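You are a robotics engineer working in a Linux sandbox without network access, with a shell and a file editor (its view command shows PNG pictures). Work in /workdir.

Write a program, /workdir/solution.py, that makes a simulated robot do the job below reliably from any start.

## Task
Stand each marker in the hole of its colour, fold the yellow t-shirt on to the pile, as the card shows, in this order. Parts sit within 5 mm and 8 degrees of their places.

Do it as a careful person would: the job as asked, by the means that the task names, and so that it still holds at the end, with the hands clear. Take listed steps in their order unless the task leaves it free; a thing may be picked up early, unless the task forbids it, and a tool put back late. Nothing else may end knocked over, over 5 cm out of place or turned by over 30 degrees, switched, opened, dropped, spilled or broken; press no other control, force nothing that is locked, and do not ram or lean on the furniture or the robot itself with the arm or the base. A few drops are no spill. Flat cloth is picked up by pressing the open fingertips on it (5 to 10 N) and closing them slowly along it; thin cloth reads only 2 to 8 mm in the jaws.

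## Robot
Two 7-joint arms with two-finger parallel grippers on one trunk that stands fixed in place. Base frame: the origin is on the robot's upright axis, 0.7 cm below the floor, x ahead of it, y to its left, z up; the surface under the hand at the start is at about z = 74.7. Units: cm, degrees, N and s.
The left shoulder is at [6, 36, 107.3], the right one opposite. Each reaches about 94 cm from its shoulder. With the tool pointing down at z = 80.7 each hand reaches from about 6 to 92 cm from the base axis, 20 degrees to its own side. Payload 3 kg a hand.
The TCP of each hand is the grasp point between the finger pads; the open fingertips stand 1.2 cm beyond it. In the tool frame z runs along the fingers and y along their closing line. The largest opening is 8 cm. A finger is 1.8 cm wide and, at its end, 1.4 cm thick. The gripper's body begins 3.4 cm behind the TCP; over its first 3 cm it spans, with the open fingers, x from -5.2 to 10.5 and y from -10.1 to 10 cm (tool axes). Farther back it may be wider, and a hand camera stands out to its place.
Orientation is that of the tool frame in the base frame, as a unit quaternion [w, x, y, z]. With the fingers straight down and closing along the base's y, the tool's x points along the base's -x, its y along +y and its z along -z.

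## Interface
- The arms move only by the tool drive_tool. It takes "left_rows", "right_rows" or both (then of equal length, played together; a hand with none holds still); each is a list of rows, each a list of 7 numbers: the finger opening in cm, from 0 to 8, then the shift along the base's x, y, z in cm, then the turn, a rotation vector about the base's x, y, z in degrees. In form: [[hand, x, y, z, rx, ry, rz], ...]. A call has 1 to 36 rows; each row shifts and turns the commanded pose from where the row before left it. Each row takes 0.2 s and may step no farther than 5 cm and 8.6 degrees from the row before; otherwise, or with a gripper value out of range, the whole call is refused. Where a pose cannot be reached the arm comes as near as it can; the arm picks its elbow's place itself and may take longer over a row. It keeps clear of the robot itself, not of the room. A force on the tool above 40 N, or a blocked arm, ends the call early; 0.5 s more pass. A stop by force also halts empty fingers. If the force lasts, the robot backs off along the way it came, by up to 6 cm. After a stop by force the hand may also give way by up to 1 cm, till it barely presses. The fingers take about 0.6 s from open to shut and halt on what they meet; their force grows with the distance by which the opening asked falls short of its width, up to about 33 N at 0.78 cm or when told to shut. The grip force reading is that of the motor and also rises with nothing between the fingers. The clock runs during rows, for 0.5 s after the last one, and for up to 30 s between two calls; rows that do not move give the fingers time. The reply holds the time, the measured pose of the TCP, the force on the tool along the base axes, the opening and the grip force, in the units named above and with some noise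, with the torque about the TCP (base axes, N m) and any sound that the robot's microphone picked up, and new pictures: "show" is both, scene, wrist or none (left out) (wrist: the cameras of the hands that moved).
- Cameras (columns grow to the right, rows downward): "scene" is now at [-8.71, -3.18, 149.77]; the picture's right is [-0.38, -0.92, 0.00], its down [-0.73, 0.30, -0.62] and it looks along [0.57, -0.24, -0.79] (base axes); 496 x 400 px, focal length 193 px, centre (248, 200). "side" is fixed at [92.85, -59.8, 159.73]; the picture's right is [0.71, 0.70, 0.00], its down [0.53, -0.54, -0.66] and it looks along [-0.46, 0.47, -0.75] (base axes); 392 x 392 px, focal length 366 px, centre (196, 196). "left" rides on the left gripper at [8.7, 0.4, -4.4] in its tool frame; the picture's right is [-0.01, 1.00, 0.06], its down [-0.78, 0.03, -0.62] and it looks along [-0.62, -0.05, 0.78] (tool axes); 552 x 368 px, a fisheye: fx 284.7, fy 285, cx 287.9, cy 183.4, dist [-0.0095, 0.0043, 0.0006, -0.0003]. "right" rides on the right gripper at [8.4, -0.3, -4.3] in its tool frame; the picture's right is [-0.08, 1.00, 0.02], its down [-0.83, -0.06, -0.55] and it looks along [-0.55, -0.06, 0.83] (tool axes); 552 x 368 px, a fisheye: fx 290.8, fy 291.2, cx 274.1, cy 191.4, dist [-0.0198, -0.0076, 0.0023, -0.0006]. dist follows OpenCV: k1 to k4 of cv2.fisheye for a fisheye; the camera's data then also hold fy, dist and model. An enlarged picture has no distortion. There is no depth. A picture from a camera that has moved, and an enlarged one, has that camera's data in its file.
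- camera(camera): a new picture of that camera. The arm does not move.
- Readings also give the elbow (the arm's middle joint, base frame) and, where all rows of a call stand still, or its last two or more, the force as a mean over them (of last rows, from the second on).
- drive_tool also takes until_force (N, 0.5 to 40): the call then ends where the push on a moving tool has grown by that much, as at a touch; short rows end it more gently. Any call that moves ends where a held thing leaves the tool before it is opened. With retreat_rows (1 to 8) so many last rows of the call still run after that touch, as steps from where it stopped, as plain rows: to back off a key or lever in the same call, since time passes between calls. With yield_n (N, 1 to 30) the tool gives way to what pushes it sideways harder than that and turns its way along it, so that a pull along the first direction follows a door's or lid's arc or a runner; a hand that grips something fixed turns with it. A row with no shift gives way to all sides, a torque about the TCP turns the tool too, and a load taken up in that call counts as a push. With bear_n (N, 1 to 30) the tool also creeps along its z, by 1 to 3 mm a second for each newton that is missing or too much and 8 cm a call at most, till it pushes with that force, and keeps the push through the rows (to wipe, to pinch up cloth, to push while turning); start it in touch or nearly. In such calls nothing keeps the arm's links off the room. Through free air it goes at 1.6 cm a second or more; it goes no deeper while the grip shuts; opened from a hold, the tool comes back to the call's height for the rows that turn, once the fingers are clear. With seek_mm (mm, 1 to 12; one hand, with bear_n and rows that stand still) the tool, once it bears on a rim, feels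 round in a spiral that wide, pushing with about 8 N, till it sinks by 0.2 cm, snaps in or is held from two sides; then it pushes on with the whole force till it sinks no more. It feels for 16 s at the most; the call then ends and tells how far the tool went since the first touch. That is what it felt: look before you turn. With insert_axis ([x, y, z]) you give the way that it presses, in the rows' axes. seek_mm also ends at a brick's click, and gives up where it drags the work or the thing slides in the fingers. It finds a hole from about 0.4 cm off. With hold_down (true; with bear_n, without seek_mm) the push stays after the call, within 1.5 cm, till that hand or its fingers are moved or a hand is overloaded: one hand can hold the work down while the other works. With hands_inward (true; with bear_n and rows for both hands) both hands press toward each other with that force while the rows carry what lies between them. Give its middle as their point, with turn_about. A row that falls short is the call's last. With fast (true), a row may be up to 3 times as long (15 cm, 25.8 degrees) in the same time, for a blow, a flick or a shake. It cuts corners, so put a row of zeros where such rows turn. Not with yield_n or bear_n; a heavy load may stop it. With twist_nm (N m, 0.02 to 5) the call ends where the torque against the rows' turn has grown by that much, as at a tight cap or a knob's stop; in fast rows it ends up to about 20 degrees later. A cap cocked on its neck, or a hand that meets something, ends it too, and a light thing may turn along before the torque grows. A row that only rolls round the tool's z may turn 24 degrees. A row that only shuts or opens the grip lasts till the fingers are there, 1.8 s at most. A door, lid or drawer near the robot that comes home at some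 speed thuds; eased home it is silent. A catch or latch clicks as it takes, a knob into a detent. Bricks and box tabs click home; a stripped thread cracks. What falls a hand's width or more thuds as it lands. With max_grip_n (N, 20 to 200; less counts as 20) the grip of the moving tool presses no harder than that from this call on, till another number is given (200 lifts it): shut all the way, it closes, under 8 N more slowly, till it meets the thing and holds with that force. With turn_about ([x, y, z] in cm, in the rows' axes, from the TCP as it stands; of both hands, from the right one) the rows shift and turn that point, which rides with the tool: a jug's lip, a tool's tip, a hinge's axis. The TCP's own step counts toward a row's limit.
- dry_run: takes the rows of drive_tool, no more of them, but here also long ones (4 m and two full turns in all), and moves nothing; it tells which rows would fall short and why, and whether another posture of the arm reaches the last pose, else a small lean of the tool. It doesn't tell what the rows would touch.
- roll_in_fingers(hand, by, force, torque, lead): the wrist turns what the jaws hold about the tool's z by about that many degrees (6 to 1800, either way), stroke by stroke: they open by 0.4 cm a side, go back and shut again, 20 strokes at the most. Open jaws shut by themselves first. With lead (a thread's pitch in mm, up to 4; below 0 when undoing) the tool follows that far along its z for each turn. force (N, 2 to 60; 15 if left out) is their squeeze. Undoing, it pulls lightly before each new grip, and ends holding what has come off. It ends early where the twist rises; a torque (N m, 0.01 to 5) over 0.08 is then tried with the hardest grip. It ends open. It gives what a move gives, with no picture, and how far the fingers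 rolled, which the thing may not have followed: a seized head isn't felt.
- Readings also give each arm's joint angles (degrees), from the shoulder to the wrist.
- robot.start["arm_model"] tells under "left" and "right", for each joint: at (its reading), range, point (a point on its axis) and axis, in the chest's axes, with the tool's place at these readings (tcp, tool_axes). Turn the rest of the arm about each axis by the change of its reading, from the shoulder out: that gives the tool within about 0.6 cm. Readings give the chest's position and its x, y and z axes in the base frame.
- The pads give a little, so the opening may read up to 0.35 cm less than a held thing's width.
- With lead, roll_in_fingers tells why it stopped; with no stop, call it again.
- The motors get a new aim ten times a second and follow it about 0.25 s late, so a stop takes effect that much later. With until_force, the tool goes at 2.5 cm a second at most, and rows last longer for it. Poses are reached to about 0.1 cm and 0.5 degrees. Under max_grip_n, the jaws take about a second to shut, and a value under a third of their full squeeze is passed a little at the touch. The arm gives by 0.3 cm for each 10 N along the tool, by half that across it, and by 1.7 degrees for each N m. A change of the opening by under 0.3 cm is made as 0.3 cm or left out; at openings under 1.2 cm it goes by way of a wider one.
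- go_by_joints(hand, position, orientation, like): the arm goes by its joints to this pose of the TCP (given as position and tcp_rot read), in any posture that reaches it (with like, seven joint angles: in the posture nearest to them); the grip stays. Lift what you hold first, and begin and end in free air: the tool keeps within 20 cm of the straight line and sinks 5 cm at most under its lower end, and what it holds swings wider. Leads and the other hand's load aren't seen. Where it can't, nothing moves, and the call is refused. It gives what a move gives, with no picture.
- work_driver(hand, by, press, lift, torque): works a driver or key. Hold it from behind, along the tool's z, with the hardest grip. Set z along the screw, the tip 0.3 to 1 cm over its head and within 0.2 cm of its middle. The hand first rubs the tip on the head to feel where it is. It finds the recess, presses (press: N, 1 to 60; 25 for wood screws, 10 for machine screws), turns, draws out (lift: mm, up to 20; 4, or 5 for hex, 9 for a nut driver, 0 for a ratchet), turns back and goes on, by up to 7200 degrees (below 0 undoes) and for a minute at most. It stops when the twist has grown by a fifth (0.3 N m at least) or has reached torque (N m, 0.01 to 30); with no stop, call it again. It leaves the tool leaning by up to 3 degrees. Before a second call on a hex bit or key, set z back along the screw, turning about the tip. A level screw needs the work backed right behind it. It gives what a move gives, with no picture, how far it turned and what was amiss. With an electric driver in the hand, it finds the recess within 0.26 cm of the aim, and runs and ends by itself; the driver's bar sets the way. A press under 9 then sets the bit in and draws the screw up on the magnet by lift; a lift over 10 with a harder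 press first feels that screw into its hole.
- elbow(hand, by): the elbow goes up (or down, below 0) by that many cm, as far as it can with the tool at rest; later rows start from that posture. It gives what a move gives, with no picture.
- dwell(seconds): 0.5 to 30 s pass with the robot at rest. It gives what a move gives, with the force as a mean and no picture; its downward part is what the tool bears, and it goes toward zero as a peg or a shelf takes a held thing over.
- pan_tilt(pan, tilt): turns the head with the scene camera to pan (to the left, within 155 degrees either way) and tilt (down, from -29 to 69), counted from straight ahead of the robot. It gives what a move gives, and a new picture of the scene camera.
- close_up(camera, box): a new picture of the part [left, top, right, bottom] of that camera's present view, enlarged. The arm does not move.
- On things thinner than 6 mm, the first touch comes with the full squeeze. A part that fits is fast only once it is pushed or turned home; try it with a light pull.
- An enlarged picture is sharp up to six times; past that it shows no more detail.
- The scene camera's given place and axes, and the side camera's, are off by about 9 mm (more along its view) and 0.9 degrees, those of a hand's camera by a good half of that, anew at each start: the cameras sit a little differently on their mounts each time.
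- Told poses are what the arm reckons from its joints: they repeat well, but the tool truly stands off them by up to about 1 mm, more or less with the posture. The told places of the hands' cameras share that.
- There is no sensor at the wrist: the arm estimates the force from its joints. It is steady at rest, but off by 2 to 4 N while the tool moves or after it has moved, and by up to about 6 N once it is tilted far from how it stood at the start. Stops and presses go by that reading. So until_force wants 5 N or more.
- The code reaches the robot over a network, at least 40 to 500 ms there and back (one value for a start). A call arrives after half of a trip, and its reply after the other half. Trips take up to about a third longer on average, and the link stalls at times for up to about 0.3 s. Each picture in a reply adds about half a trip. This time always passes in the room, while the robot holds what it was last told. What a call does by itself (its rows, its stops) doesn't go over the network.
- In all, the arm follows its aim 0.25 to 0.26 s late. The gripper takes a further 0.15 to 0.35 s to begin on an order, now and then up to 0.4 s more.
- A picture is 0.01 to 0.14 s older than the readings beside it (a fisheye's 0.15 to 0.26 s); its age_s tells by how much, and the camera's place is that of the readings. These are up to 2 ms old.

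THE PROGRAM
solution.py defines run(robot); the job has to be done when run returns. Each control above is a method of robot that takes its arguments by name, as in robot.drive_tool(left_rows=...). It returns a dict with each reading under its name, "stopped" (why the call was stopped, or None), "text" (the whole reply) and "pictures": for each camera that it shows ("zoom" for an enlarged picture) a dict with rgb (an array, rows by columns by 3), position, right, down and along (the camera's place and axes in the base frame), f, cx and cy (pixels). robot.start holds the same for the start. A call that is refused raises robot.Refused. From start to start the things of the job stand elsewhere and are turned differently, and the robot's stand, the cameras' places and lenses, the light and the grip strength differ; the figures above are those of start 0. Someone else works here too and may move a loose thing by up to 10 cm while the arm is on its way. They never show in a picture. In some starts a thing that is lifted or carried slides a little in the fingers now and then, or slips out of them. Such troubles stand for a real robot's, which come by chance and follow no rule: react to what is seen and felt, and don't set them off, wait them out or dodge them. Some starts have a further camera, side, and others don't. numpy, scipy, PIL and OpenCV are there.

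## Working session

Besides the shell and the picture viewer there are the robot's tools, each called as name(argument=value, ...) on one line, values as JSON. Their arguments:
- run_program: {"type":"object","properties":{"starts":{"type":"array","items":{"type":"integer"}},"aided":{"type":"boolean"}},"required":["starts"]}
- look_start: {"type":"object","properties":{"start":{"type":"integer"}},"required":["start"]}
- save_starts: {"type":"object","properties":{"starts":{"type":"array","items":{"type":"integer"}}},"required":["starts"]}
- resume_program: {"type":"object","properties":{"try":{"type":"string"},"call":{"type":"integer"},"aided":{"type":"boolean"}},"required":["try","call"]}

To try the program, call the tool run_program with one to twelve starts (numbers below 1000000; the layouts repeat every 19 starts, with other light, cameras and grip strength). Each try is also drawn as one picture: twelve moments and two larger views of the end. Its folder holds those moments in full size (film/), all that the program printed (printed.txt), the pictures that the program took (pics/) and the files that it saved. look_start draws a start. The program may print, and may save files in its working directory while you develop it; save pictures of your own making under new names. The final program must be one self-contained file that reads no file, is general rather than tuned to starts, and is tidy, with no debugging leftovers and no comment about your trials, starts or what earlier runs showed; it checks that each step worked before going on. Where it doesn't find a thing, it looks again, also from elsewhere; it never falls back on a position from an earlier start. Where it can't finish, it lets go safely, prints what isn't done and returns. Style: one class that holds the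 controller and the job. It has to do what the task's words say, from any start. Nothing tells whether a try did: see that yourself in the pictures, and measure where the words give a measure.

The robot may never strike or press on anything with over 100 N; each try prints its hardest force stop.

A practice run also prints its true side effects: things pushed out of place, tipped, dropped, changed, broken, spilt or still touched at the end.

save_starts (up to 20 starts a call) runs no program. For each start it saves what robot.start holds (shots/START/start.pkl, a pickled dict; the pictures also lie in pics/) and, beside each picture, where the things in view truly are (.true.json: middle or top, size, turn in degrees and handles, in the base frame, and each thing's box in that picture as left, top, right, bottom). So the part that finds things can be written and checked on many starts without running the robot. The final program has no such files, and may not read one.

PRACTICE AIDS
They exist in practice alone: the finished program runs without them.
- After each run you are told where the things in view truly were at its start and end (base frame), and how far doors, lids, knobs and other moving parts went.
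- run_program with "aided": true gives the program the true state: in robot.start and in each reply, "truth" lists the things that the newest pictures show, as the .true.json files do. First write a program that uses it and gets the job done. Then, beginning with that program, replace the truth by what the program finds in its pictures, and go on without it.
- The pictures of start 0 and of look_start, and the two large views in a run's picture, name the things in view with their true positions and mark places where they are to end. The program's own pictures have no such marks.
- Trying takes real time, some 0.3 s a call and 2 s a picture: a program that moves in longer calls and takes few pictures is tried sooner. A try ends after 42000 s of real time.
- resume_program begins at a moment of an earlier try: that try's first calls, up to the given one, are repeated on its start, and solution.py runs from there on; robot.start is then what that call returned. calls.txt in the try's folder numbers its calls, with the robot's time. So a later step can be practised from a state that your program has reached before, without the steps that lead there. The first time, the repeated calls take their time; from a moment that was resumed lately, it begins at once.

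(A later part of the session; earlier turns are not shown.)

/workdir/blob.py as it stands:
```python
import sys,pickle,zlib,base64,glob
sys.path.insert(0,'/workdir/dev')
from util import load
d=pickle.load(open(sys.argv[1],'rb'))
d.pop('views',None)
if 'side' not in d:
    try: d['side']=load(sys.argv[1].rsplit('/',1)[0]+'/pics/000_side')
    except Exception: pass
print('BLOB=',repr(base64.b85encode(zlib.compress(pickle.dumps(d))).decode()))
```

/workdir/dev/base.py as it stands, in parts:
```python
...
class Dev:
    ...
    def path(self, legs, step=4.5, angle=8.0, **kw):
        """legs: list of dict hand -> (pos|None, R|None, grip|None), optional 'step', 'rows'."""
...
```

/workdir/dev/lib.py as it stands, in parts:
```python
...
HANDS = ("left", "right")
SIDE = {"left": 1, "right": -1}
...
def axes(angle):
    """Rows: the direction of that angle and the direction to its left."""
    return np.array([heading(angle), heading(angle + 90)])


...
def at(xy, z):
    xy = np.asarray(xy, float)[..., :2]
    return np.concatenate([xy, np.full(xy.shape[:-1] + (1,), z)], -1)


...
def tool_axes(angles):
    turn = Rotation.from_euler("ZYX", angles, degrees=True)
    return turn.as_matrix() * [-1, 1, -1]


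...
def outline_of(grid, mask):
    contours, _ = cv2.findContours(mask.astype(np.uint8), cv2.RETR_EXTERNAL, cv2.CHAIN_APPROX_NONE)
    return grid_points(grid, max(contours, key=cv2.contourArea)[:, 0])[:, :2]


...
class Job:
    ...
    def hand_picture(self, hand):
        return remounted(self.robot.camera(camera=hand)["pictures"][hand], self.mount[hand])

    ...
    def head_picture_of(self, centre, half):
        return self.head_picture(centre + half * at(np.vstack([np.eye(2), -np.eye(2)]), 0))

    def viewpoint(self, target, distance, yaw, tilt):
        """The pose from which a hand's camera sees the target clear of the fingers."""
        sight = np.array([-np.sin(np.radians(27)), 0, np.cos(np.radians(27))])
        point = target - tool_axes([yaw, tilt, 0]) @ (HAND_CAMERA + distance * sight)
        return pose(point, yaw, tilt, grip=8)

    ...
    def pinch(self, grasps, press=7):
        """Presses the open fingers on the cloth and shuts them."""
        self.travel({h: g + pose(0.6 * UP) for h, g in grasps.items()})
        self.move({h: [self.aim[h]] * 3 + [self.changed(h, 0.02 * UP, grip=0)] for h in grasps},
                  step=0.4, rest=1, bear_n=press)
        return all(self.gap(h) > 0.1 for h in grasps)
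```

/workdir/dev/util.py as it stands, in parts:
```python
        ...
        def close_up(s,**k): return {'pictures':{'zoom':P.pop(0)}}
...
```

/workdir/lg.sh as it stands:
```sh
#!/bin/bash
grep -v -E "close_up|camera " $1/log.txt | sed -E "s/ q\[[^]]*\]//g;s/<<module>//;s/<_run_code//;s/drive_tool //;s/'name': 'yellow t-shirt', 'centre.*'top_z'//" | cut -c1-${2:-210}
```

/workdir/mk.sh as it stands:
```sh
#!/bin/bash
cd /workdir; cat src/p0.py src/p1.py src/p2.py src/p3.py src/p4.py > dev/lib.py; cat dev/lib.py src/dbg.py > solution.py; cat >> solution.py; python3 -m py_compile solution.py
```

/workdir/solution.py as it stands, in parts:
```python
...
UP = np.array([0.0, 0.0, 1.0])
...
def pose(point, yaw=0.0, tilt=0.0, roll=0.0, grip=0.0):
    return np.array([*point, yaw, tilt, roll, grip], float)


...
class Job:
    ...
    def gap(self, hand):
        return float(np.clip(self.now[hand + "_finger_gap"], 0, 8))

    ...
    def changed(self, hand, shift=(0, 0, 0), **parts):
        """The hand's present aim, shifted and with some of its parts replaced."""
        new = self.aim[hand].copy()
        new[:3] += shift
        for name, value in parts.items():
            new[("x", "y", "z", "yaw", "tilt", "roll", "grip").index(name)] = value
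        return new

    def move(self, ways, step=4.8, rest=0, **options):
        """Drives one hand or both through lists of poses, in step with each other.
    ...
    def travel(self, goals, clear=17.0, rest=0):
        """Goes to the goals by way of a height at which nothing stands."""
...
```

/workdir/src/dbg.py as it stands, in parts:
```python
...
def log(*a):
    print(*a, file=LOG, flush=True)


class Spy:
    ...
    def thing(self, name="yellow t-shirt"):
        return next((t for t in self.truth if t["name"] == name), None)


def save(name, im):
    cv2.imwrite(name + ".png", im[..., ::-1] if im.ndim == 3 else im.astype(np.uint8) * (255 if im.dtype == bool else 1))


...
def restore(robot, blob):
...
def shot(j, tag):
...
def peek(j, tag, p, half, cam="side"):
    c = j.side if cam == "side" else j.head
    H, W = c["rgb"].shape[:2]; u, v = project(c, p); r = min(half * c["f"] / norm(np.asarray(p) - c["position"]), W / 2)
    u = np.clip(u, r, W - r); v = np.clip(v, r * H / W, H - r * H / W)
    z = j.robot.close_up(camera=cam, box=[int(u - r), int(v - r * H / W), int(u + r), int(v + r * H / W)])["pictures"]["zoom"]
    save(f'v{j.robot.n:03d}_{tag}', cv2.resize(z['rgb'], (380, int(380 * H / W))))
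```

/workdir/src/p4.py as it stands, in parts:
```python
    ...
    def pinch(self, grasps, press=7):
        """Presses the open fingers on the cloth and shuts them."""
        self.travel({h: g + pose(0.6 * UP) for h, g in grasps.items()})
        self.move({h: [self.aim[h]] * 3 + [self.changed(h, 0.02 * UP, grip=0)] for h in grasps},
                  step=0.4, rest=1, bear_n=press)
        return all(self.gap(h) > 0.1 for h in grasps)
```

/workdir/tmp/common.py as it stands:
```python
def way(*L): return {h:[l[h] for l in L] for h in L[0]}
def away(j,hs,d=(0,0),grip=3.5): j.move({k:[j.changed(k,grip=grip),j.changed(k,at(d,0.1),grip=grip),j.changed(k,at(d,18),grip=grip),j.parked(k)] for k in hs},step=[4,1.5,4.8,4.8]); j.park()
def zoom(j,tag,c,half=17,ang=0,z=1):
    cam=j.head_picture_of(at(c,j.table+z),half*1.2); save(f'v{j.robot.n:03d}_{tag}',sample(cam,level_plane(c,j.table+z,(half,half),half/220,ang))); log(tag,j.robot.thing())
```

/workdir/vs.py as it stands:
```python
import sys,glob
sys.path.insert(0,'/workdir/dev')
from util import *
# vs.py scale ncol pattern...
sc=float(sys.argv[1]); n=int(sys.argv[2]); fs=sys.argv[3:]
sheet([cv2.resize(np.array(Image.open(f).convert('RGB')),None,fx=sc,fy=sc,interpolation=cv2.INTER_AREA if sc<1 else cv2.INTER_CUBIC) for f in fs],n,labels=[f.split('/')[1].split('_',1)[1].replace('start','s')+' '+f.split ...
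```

View /workdir/tmp/a.png

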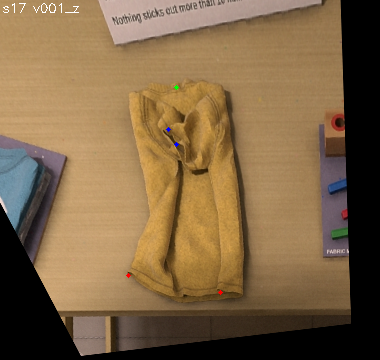

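```bash
cd /workdir && python3 - <<'E'
for f in ('src/p4.py','solution.py'):
    s=open(f).read()
    i=s.index('        self.travel({h: g + pose(0.6 * UP)'); k=s.index('        return all(self.gap(h) > 0.1')
    s=s[:i]+'''        self.travel(grasps)
        for _ in range(4):
            heights = {h: self.aim[h][2] for h in grasps}
            self.move({h: self.aim[h] for h in grasps}, rest=4, bear_n=press)
            if all(heights[h] - self.aim[h][2] < 0.3 or self.now[h + "_force"][2] > press - 2 for h in grasps):
                break
        self.move({h: self.changed(h, 0.02 * UP, grip=0) for h in grasps}, step=0.4, rest=1, bear_n=press)
'''+s[k:]
    open(f,'w').write(s)
E
```

```text
(no output)
```

resume_program(try="runs/017_start17", call=70, aided=true)

```text
start 17: the program ran to its end; ended at 269 s after 22 calls; force stops 0; side effects: none; picture: runs/019_start17/film.png
truly, at the start (base frame, cm): fabric marker middle [48.6, -16.5, 74.6], turned -164.0 degrees; fabric marker middle [53.7, -14.5, 74.6], turned 14.0 degrees; fabric marker middle [43.9, -14.2, 74.6], turned 5.0 degrees; yellow t-shirt middle [53.7, 24.0, 76.4], its own corners (two of the hem, then the upper outer ends) [[61.6, 23.6, 73.4], [54.4, 23.5, 73.4], [49.9, 34.3, 73.4], [58.3, 15.7, 73.4]], the middle of its top edge [45.6, 27.1, 73.8], 20% lying open; marker stand middle [61.5, -16.3, 76.0], turned -95.0 degrees; marker board middle [52.4, -15.6, 73.6], turned -95.0 degrees; tea towel middle [64.3, -58.1, 75.0], its own corners [[52.2, -61.0, 73.4], [61.5, -57.1, 73.4], [71.3, -65.1, 73.4], [62.7, -47.5, 73.4]], 24% lying open
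truly, at the end (base frame, cm): fabric marker middle [48.6, -16.5, 74.6], turned -164.0 degrees; fabric marker middle [53.7, -14.5, 74.6], turned 14.0 degrees; fabric marker middle [43.9, -14.2, 74.6], turned 5.0 degrees; yellow t-shirt middle [64.2, 15.2, 74.8], its own corners (two of the hem, then the upper outer ends) [[59.0, 24.5, 76.3], [53.9, 10.6, 77.5], [59.2, 14.2, 75.3], [62.1, 13.6, 75.6]], the middle of its top edge [53.0, 19.6, 73.7], 29% lying open
```

```bash
cd /workdir; ./lg.sh runs/019_start17 170 | grep -v away; python3 vs.py 1 3 runs/019_start17/v*.png
```

```text
z {: 77.5, 'own_corners': [[35.2, 15.1, 74.4], [40.7, 33.0, 73.9], [68.9, 21.8, 75.4], [65.7, 20.6, 76.0]], 'lies_open': 0.55, 'neck': [76.9, 19.2, 73.6]}
left [-17.46  12.21]
[40.8  29.99]
#2 t=208.7 real=5 travel<pinch<carry l[40.73, 29.93, 75.64] F[-1.4, 0.8, 2.6] gap2.79 
#3 t=210.3 real=16 pinch<carry<run l[40.75, 29.97, 75.14] F[0.2, -0.1, 0.8] gap2.79 
#4 t=212.0 real=27 pinch<carry<run l[40.76, 29.97, 74.72] F[-0.9, 0.7, 9.9] gap2.82 
#5 t=219.3 real=75 pinch<carry<run l[40.78, 29.94, 74.75] F[-0.9, 0.9, 6.6] gap0.34 
#6 t=221.2 real=89 carry<run l[37.32, 27.4, 75.68] F[0.3, 0.7, 2.0] gap0.31 
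fold {: 77.5, 'own_corners': [[34.8, 14.6, 74.4], [37.3, 29.6, 75.2], [67.7, 22.2, 75.4], [64.4, 21.1, 76.0]], 'lies_open': 0.53, 'neck': [76.2, 19.7, 73.7]}
{'left': array([-18.53,   7.7 ]), 'right': array([-19.79,  -8.08])} -22.896480781242577 19.880349748820304
#9 t=231.1 real=114 travel<pinch<run l[38.67, 27.25, 75.63] F[-1.9, 2.0, 2.5] gap3.6 r[36.54, 11.6, 75.87] F[1.6, -0.9, -0.3] gap3.6 
#10 t=232.8 real=129 pinch<run l[38.64, 27.33, 75.31] F[-0.8, 1.3, 2.9] gap3.6 r[36.6, 11.7, 75.07] F[0.3, -1.9, 5.8] gap3.6 
#11 t=234.4 real=144 pinch<run l[38.69, 27.19, 75.14] F[-3.1, 0.5, 5.2] gap3.6 r[36.62, 11.73, 75.06] F[0.2, -1.9, 6.7] gap3.6 
#12 t=239.1 real=188 pinch<run l[38.65, 27.2, 74.98] F[-2.9, 0.1, 9.9] gap0.31 r[36.7, 11.76, 75.06] F[1.8, 0.4, 6.5] gap0.5 
#13 t=242.9 real=223 run l[70.65, 25.64, 76.95] F[-1.3, -0.1, 0.7] gap0.31 r[70.99, 9.64, 76.75] F[0.7, -0.7, 0.4] gap0.5 
packet {: 80.6, 'own_corners': [[73.8, 12.3, 77.7], [71.4, 27.7, 77.7], [69.1, 21.8, 75.2], [66.0, 20.6, 75.5]], 'lies_open': 0.28, 'neck': [77.0, 20.9, 73.7]}
packet {: 80.6, 'own_corners': [[73.8, 12.3, 77.7], [71.4, 27.7, 77.7], [69.1, 21.8, 75.2], [66.0, 20.6, 75.5]], 'lies_open': 0.28, 'neck': [77.0, 20.9, 73.7]}
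#17 t=255.8 real=257 travel<run l[67.1, 18.35, 79.04] F[-3.0, -0.4, 0.2] gap8.0 
#18 t=258.2 real=274 run l[67.13, 18.31, 75.71] F[0.1, 2.0, 1.5] gap8.0 STOP stopped in row 4 (left hand): the force on the tool changed by as much as was asked; the comm
#19 t=263.9 real=336 run l[61.12, 15.28, 75.37] F[-0.2, -0.4, 6.3] gap8.0 
turned {: 78.8, 'own_corners': [[59.0, 24.5, 76.3], [53.9, 10.6, 77.5], [59.2, 14.2, 75.3], [62.1, 13.6, 75.6]], 'lies_open': 0.29, 'neck': [53.0, 19.6, 73.7]}
turned {: 78.8, 'own_corners': [[59.0, 24.5, 76.3], [53.9, 10.6, 77.5], [59.2, 14.2, 75.3], [62.1, 13.6, 75.6]], 'lies_open': 0.29, 'neck': [53.0, 19.6, 73.7]}
```

View /workdir/tmp/a.png

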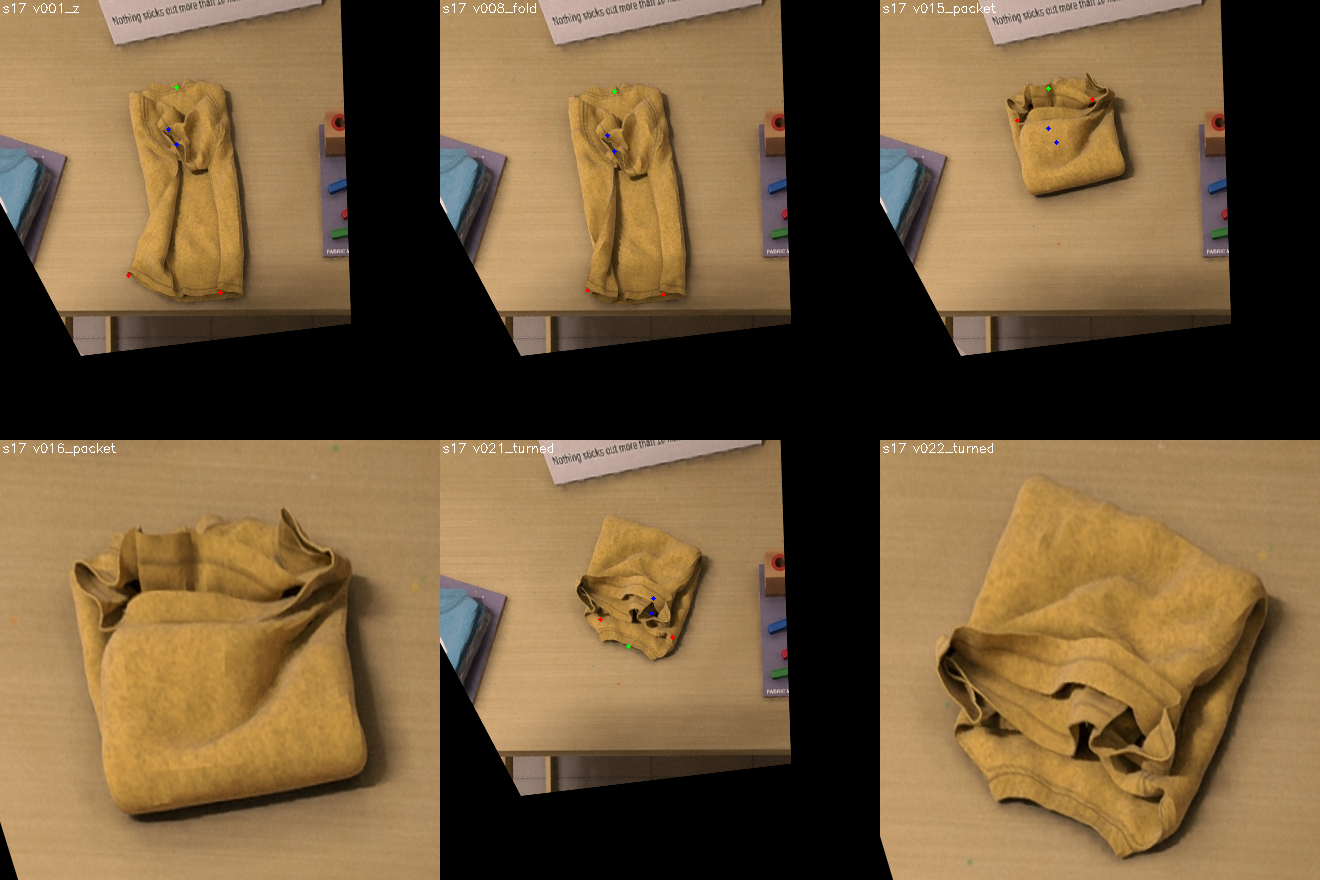

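```bash
cd /workdir && (python3 blob.py runs/013_start17/state_6.pkl; cat tmp/common.py; cat <<'E'
def run(robot):
    j=restore(robot,BLOB)
    g,m,t=shot(j,'p'); O=outline_of(g,m); ang=3; F=axes(ang)
    A={h:O[(O@([-1,SIDE[h]]@F)).argmax()]+[1.0,-1.3*SIDE[h]]@F for h in HANDS}; log(A)
    def hp(x,z,lean=0,grip=0,w=0): return {h:pose(at(A[h]+[x,w*SIDE[h]]@F,j.table+z),ang-90*SIDE[h],-8,-lean*-SIDE[h],grip) for h in HANDS}
    log([tool_axes(p[3:6])[:,2] for p in hp(0,0,12).values()])
    ok=j.pinch(hp(0,3,10,4.4))
    for h in HANDS:
        c=j.robot.close_up(camera=h,box=[150,150,420,368])['pictures']['zoom']; save(f'v{j.robot.n:03d}_{h}',cv2.resize(c['rgb'],(380,300)))
    if not ok: return
    j.move(way(hp(.5,4,10),hp(6,16),hp(8,27,w=.3)),step=3,rest=2)
    P=(j.aim['left'][:3]+j.aim['right'][:3])/2-11*UP
    save(f'v{j.robot.n:03d}_hang',j.head_picture_of(P,17)['rgb']); log(j.robot.thing()); peek(j,'hang',P,18)
    j.move(way(hp(-14,27,w=.3),hp(-14,23,w=.3),hp(-9,19,-10,w=.3),hp(3,8,-25,w=.3),hp(8,3.2,-25,w=.3)),step=2.5)
    away(j,HANDS,2.5*F[0])
    g,m,t=shot(j,'packet'); c=g[m].mean(0); zoom(j,'packet',c,17,ang,2)
    j.move({'right':j.viewpoint(c,30,100,60)},rest=3); c=j.hand_picture('right'); save(f'v{j.robot.n:03d}_low',c['rgb'][40:340,60:500])
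E
) | ./mk.sh; sed -n '86p' runs/019_start17/calls.txt; python3 -c "
import sys; sys.path.insert(0,'dev')
from lib import *
print(tool_axes([-90,0,10])[:,2].round(2),tool_axes([90,0,-10])[:,2].round(2), tool_axes([100,60,0])@[-.45,0,.89],tool_axes([100,-25,0])@[-.45,0,.89])"
```

```text
86 250.5 s close_up
[ 0.17  0.   -0.98] [ 0.17 -0.   -0.98] [ 0.09477068 -0.53747125 -0.83471143] [-0.13613475  0.77205851 -0.61643571]
```

```bash
cd /workdir && sed -i "s/j.move({'right':j.viewpoint(c,30,100,60)},rest=3)/j.travel({'right':j.viewpoint(c+2*UP,28,100,-42)},clear=25,rest=3)/" solution.py
```

```text
(no output)
```

resume_program(try="runs/019_start17", call=86, aided=true)

```text
start 17: the program ran to its end; ended at 290 s after 17 calls; force stops 0; side effects: none; picture: runs/020_start17/film.png
truly, at the start (base frame, cm): fabric marker middle [48.6, -16.5, 74.6], turned -164.0 degrees; fabric marker middle [53.7, -14.5, 74.6], turned 14.0 degrees; fabric marker middle [43.9, -14.2, 74.6], turned 5.0 degrees; yellow t-shirt middle [53.7, 24.0, 76.4], its own corners (two of the hem, then the upper outer ends) [[61.6, 23.6, 73.4], [54.4, 23.5, 73.4], [49.9, 34.3, 73.4], [58.3, 15.7, 73.4]], the middle of its top edge [45.6, 27.1, 73.8], 20% lying open; marker stand middle [61.5, -16.3, 76.0], turned -95.0 degrees; marker board middle [52.4, -15.6, 73.6], turned -95.0 degrees; tea towel middle [64.3, -58.1, 75.0], its own corners [[52.2, -61.0, 73.4], [61.5, -57.1, 73.4], [71.3, -65.1, 73.4], [62.7, -47.5, 73.4]], 24% lying open
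truly, at the end (base frame, cm): fabric marker middle [48.6, -16.5, 74.6], turned -164.0 degrees; fabric marker middle [53.7, -14.5, 74.6], turned 14.0 degrees; fabric marker middle [43.9, -14.2, 74.6], turned 5.0 degrees; yellow t-shirt middle [58.3, 17.6, 75.3], its own corners (two of the hem, then the upper outer ends) [[53.0, 8.2, 75.5], [56.5, 30.2, 74.0], [54.1, 20.4, 74.0], [56.8, 19.3, 74.3]], the middle of its top edge [46.0, 18.7, 73.5], 30% lying open; marker stand middle [61.5, -16.3, 76.0], turned -95.0 degrees; marker board middle [52.4, -15.6, 73.6], turned -95.0 degrees; folding card middle [97.9, 10.2, 86.5], turned -85.0 degrees
```

```bash
cd /workdir; ./lg.sh runs/020_start17 170 | grep -v away; python3 vs.py 1 4 runs/020_start17/v*.png
```

```text
p {: 80.6, 'own_corners': [[73.8, 12.3, 77.7], [71.4, 27.7, 77.7], [69.1, 21.8, 75.2], [66.0, 20.6, 75.5]], 'lies_open': 0.28, 'neck': [77.0, 20.9, 73.7]}
{'left': array([57.57, 25.4 ]), 'right': array([59.1 ,  9.08])}
[array([ 0.21, -0.13, -0.97]), array([ 0.2 ,  0.15, -0.97])]
#2 t=256.3 real=13 travel<pinch<run l[57.54, 25.37, 76.34] F[-3.2, -0.3, 0.3] gap4.31 r[59.1, 9.08, 76.34] F[1.3, 0.3, 0.5] gap4.37 
#3 t=258.0 real=27 pinch<run l[57.71, 25.29, 75.55] F[0.0, -0.6, 2.8] gap4.31 r[59.2, 9.3, 75.31] F[0.9, -0.7, 2.9] gap4.37 
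#4 t=259.7 real=45 pinch<run l[57.77, 25.25, 75.34] F[-2.7, 1.5, 5.7] gap4.31 r[59.2, 9.34, 75.25] F[-0.3, -2.1, 6.9] gap4.37 
#5 t=263.3 real=87 pinch<run l[57.86, 25.17, 75.36] F[-1.4, 0.7, 4.8] gap1.46 r[59.39, 9.44, 75.18] F[1.0, -0.2, 3.3] gap2.6 STOP stopped in row 5 (left hand): the held t
#8 t=266.9 real=134 run l[65.58, 26.15, 100.23] F[-0.2, -1.7, -1.3] gap0.78 r[67.08, 9.17, 100.29] F[0.2, 0.8, -0.8] gap0.78 
{: 101.2, 'own_corners': [[70.3, 11.1, 83.4], [69.9, 27.8, 83.7], [67.4, 21.1, 87.6], [68.3, 21.1, 90.6]], 'lies_open': 0.14, 'neck': [67.0, 20.1, 78.5]}
#11 t=272.9 real=214 run l[63.94, 26.01, 78.04] F[-3.5, -1.7, 1.5] gap0.74 r[64.57, 9.03, 78.89] F[2.4, 0.5, -0.1] gap0.74 
packet {: 78.3, 'own_corners': [[53.0, 8.2, 75.5], [56.5, 30.2, 74.0], [54.1, 20.4, 74.0], [56.8, 19.3, 74.3]], 'lies_open': 0.3, 'neck': [46.0, 18.7, 73.5]}
packet {: 78.3, 'own_corners': [[53.0, 8.2, 75.5], [56.5, 30.2, 74.0], [54.1, 20.4, 74.0], [56.8, 19.3, 74.3]], 'lies_open': 0.3, 'neck': [46.0, 18.7, 73.5]}
#16 t=289.3 real=287 travel<run r[61.71, 1.07, 88.21] F[0.7, -2.0, -0.8] gap7.97 
```

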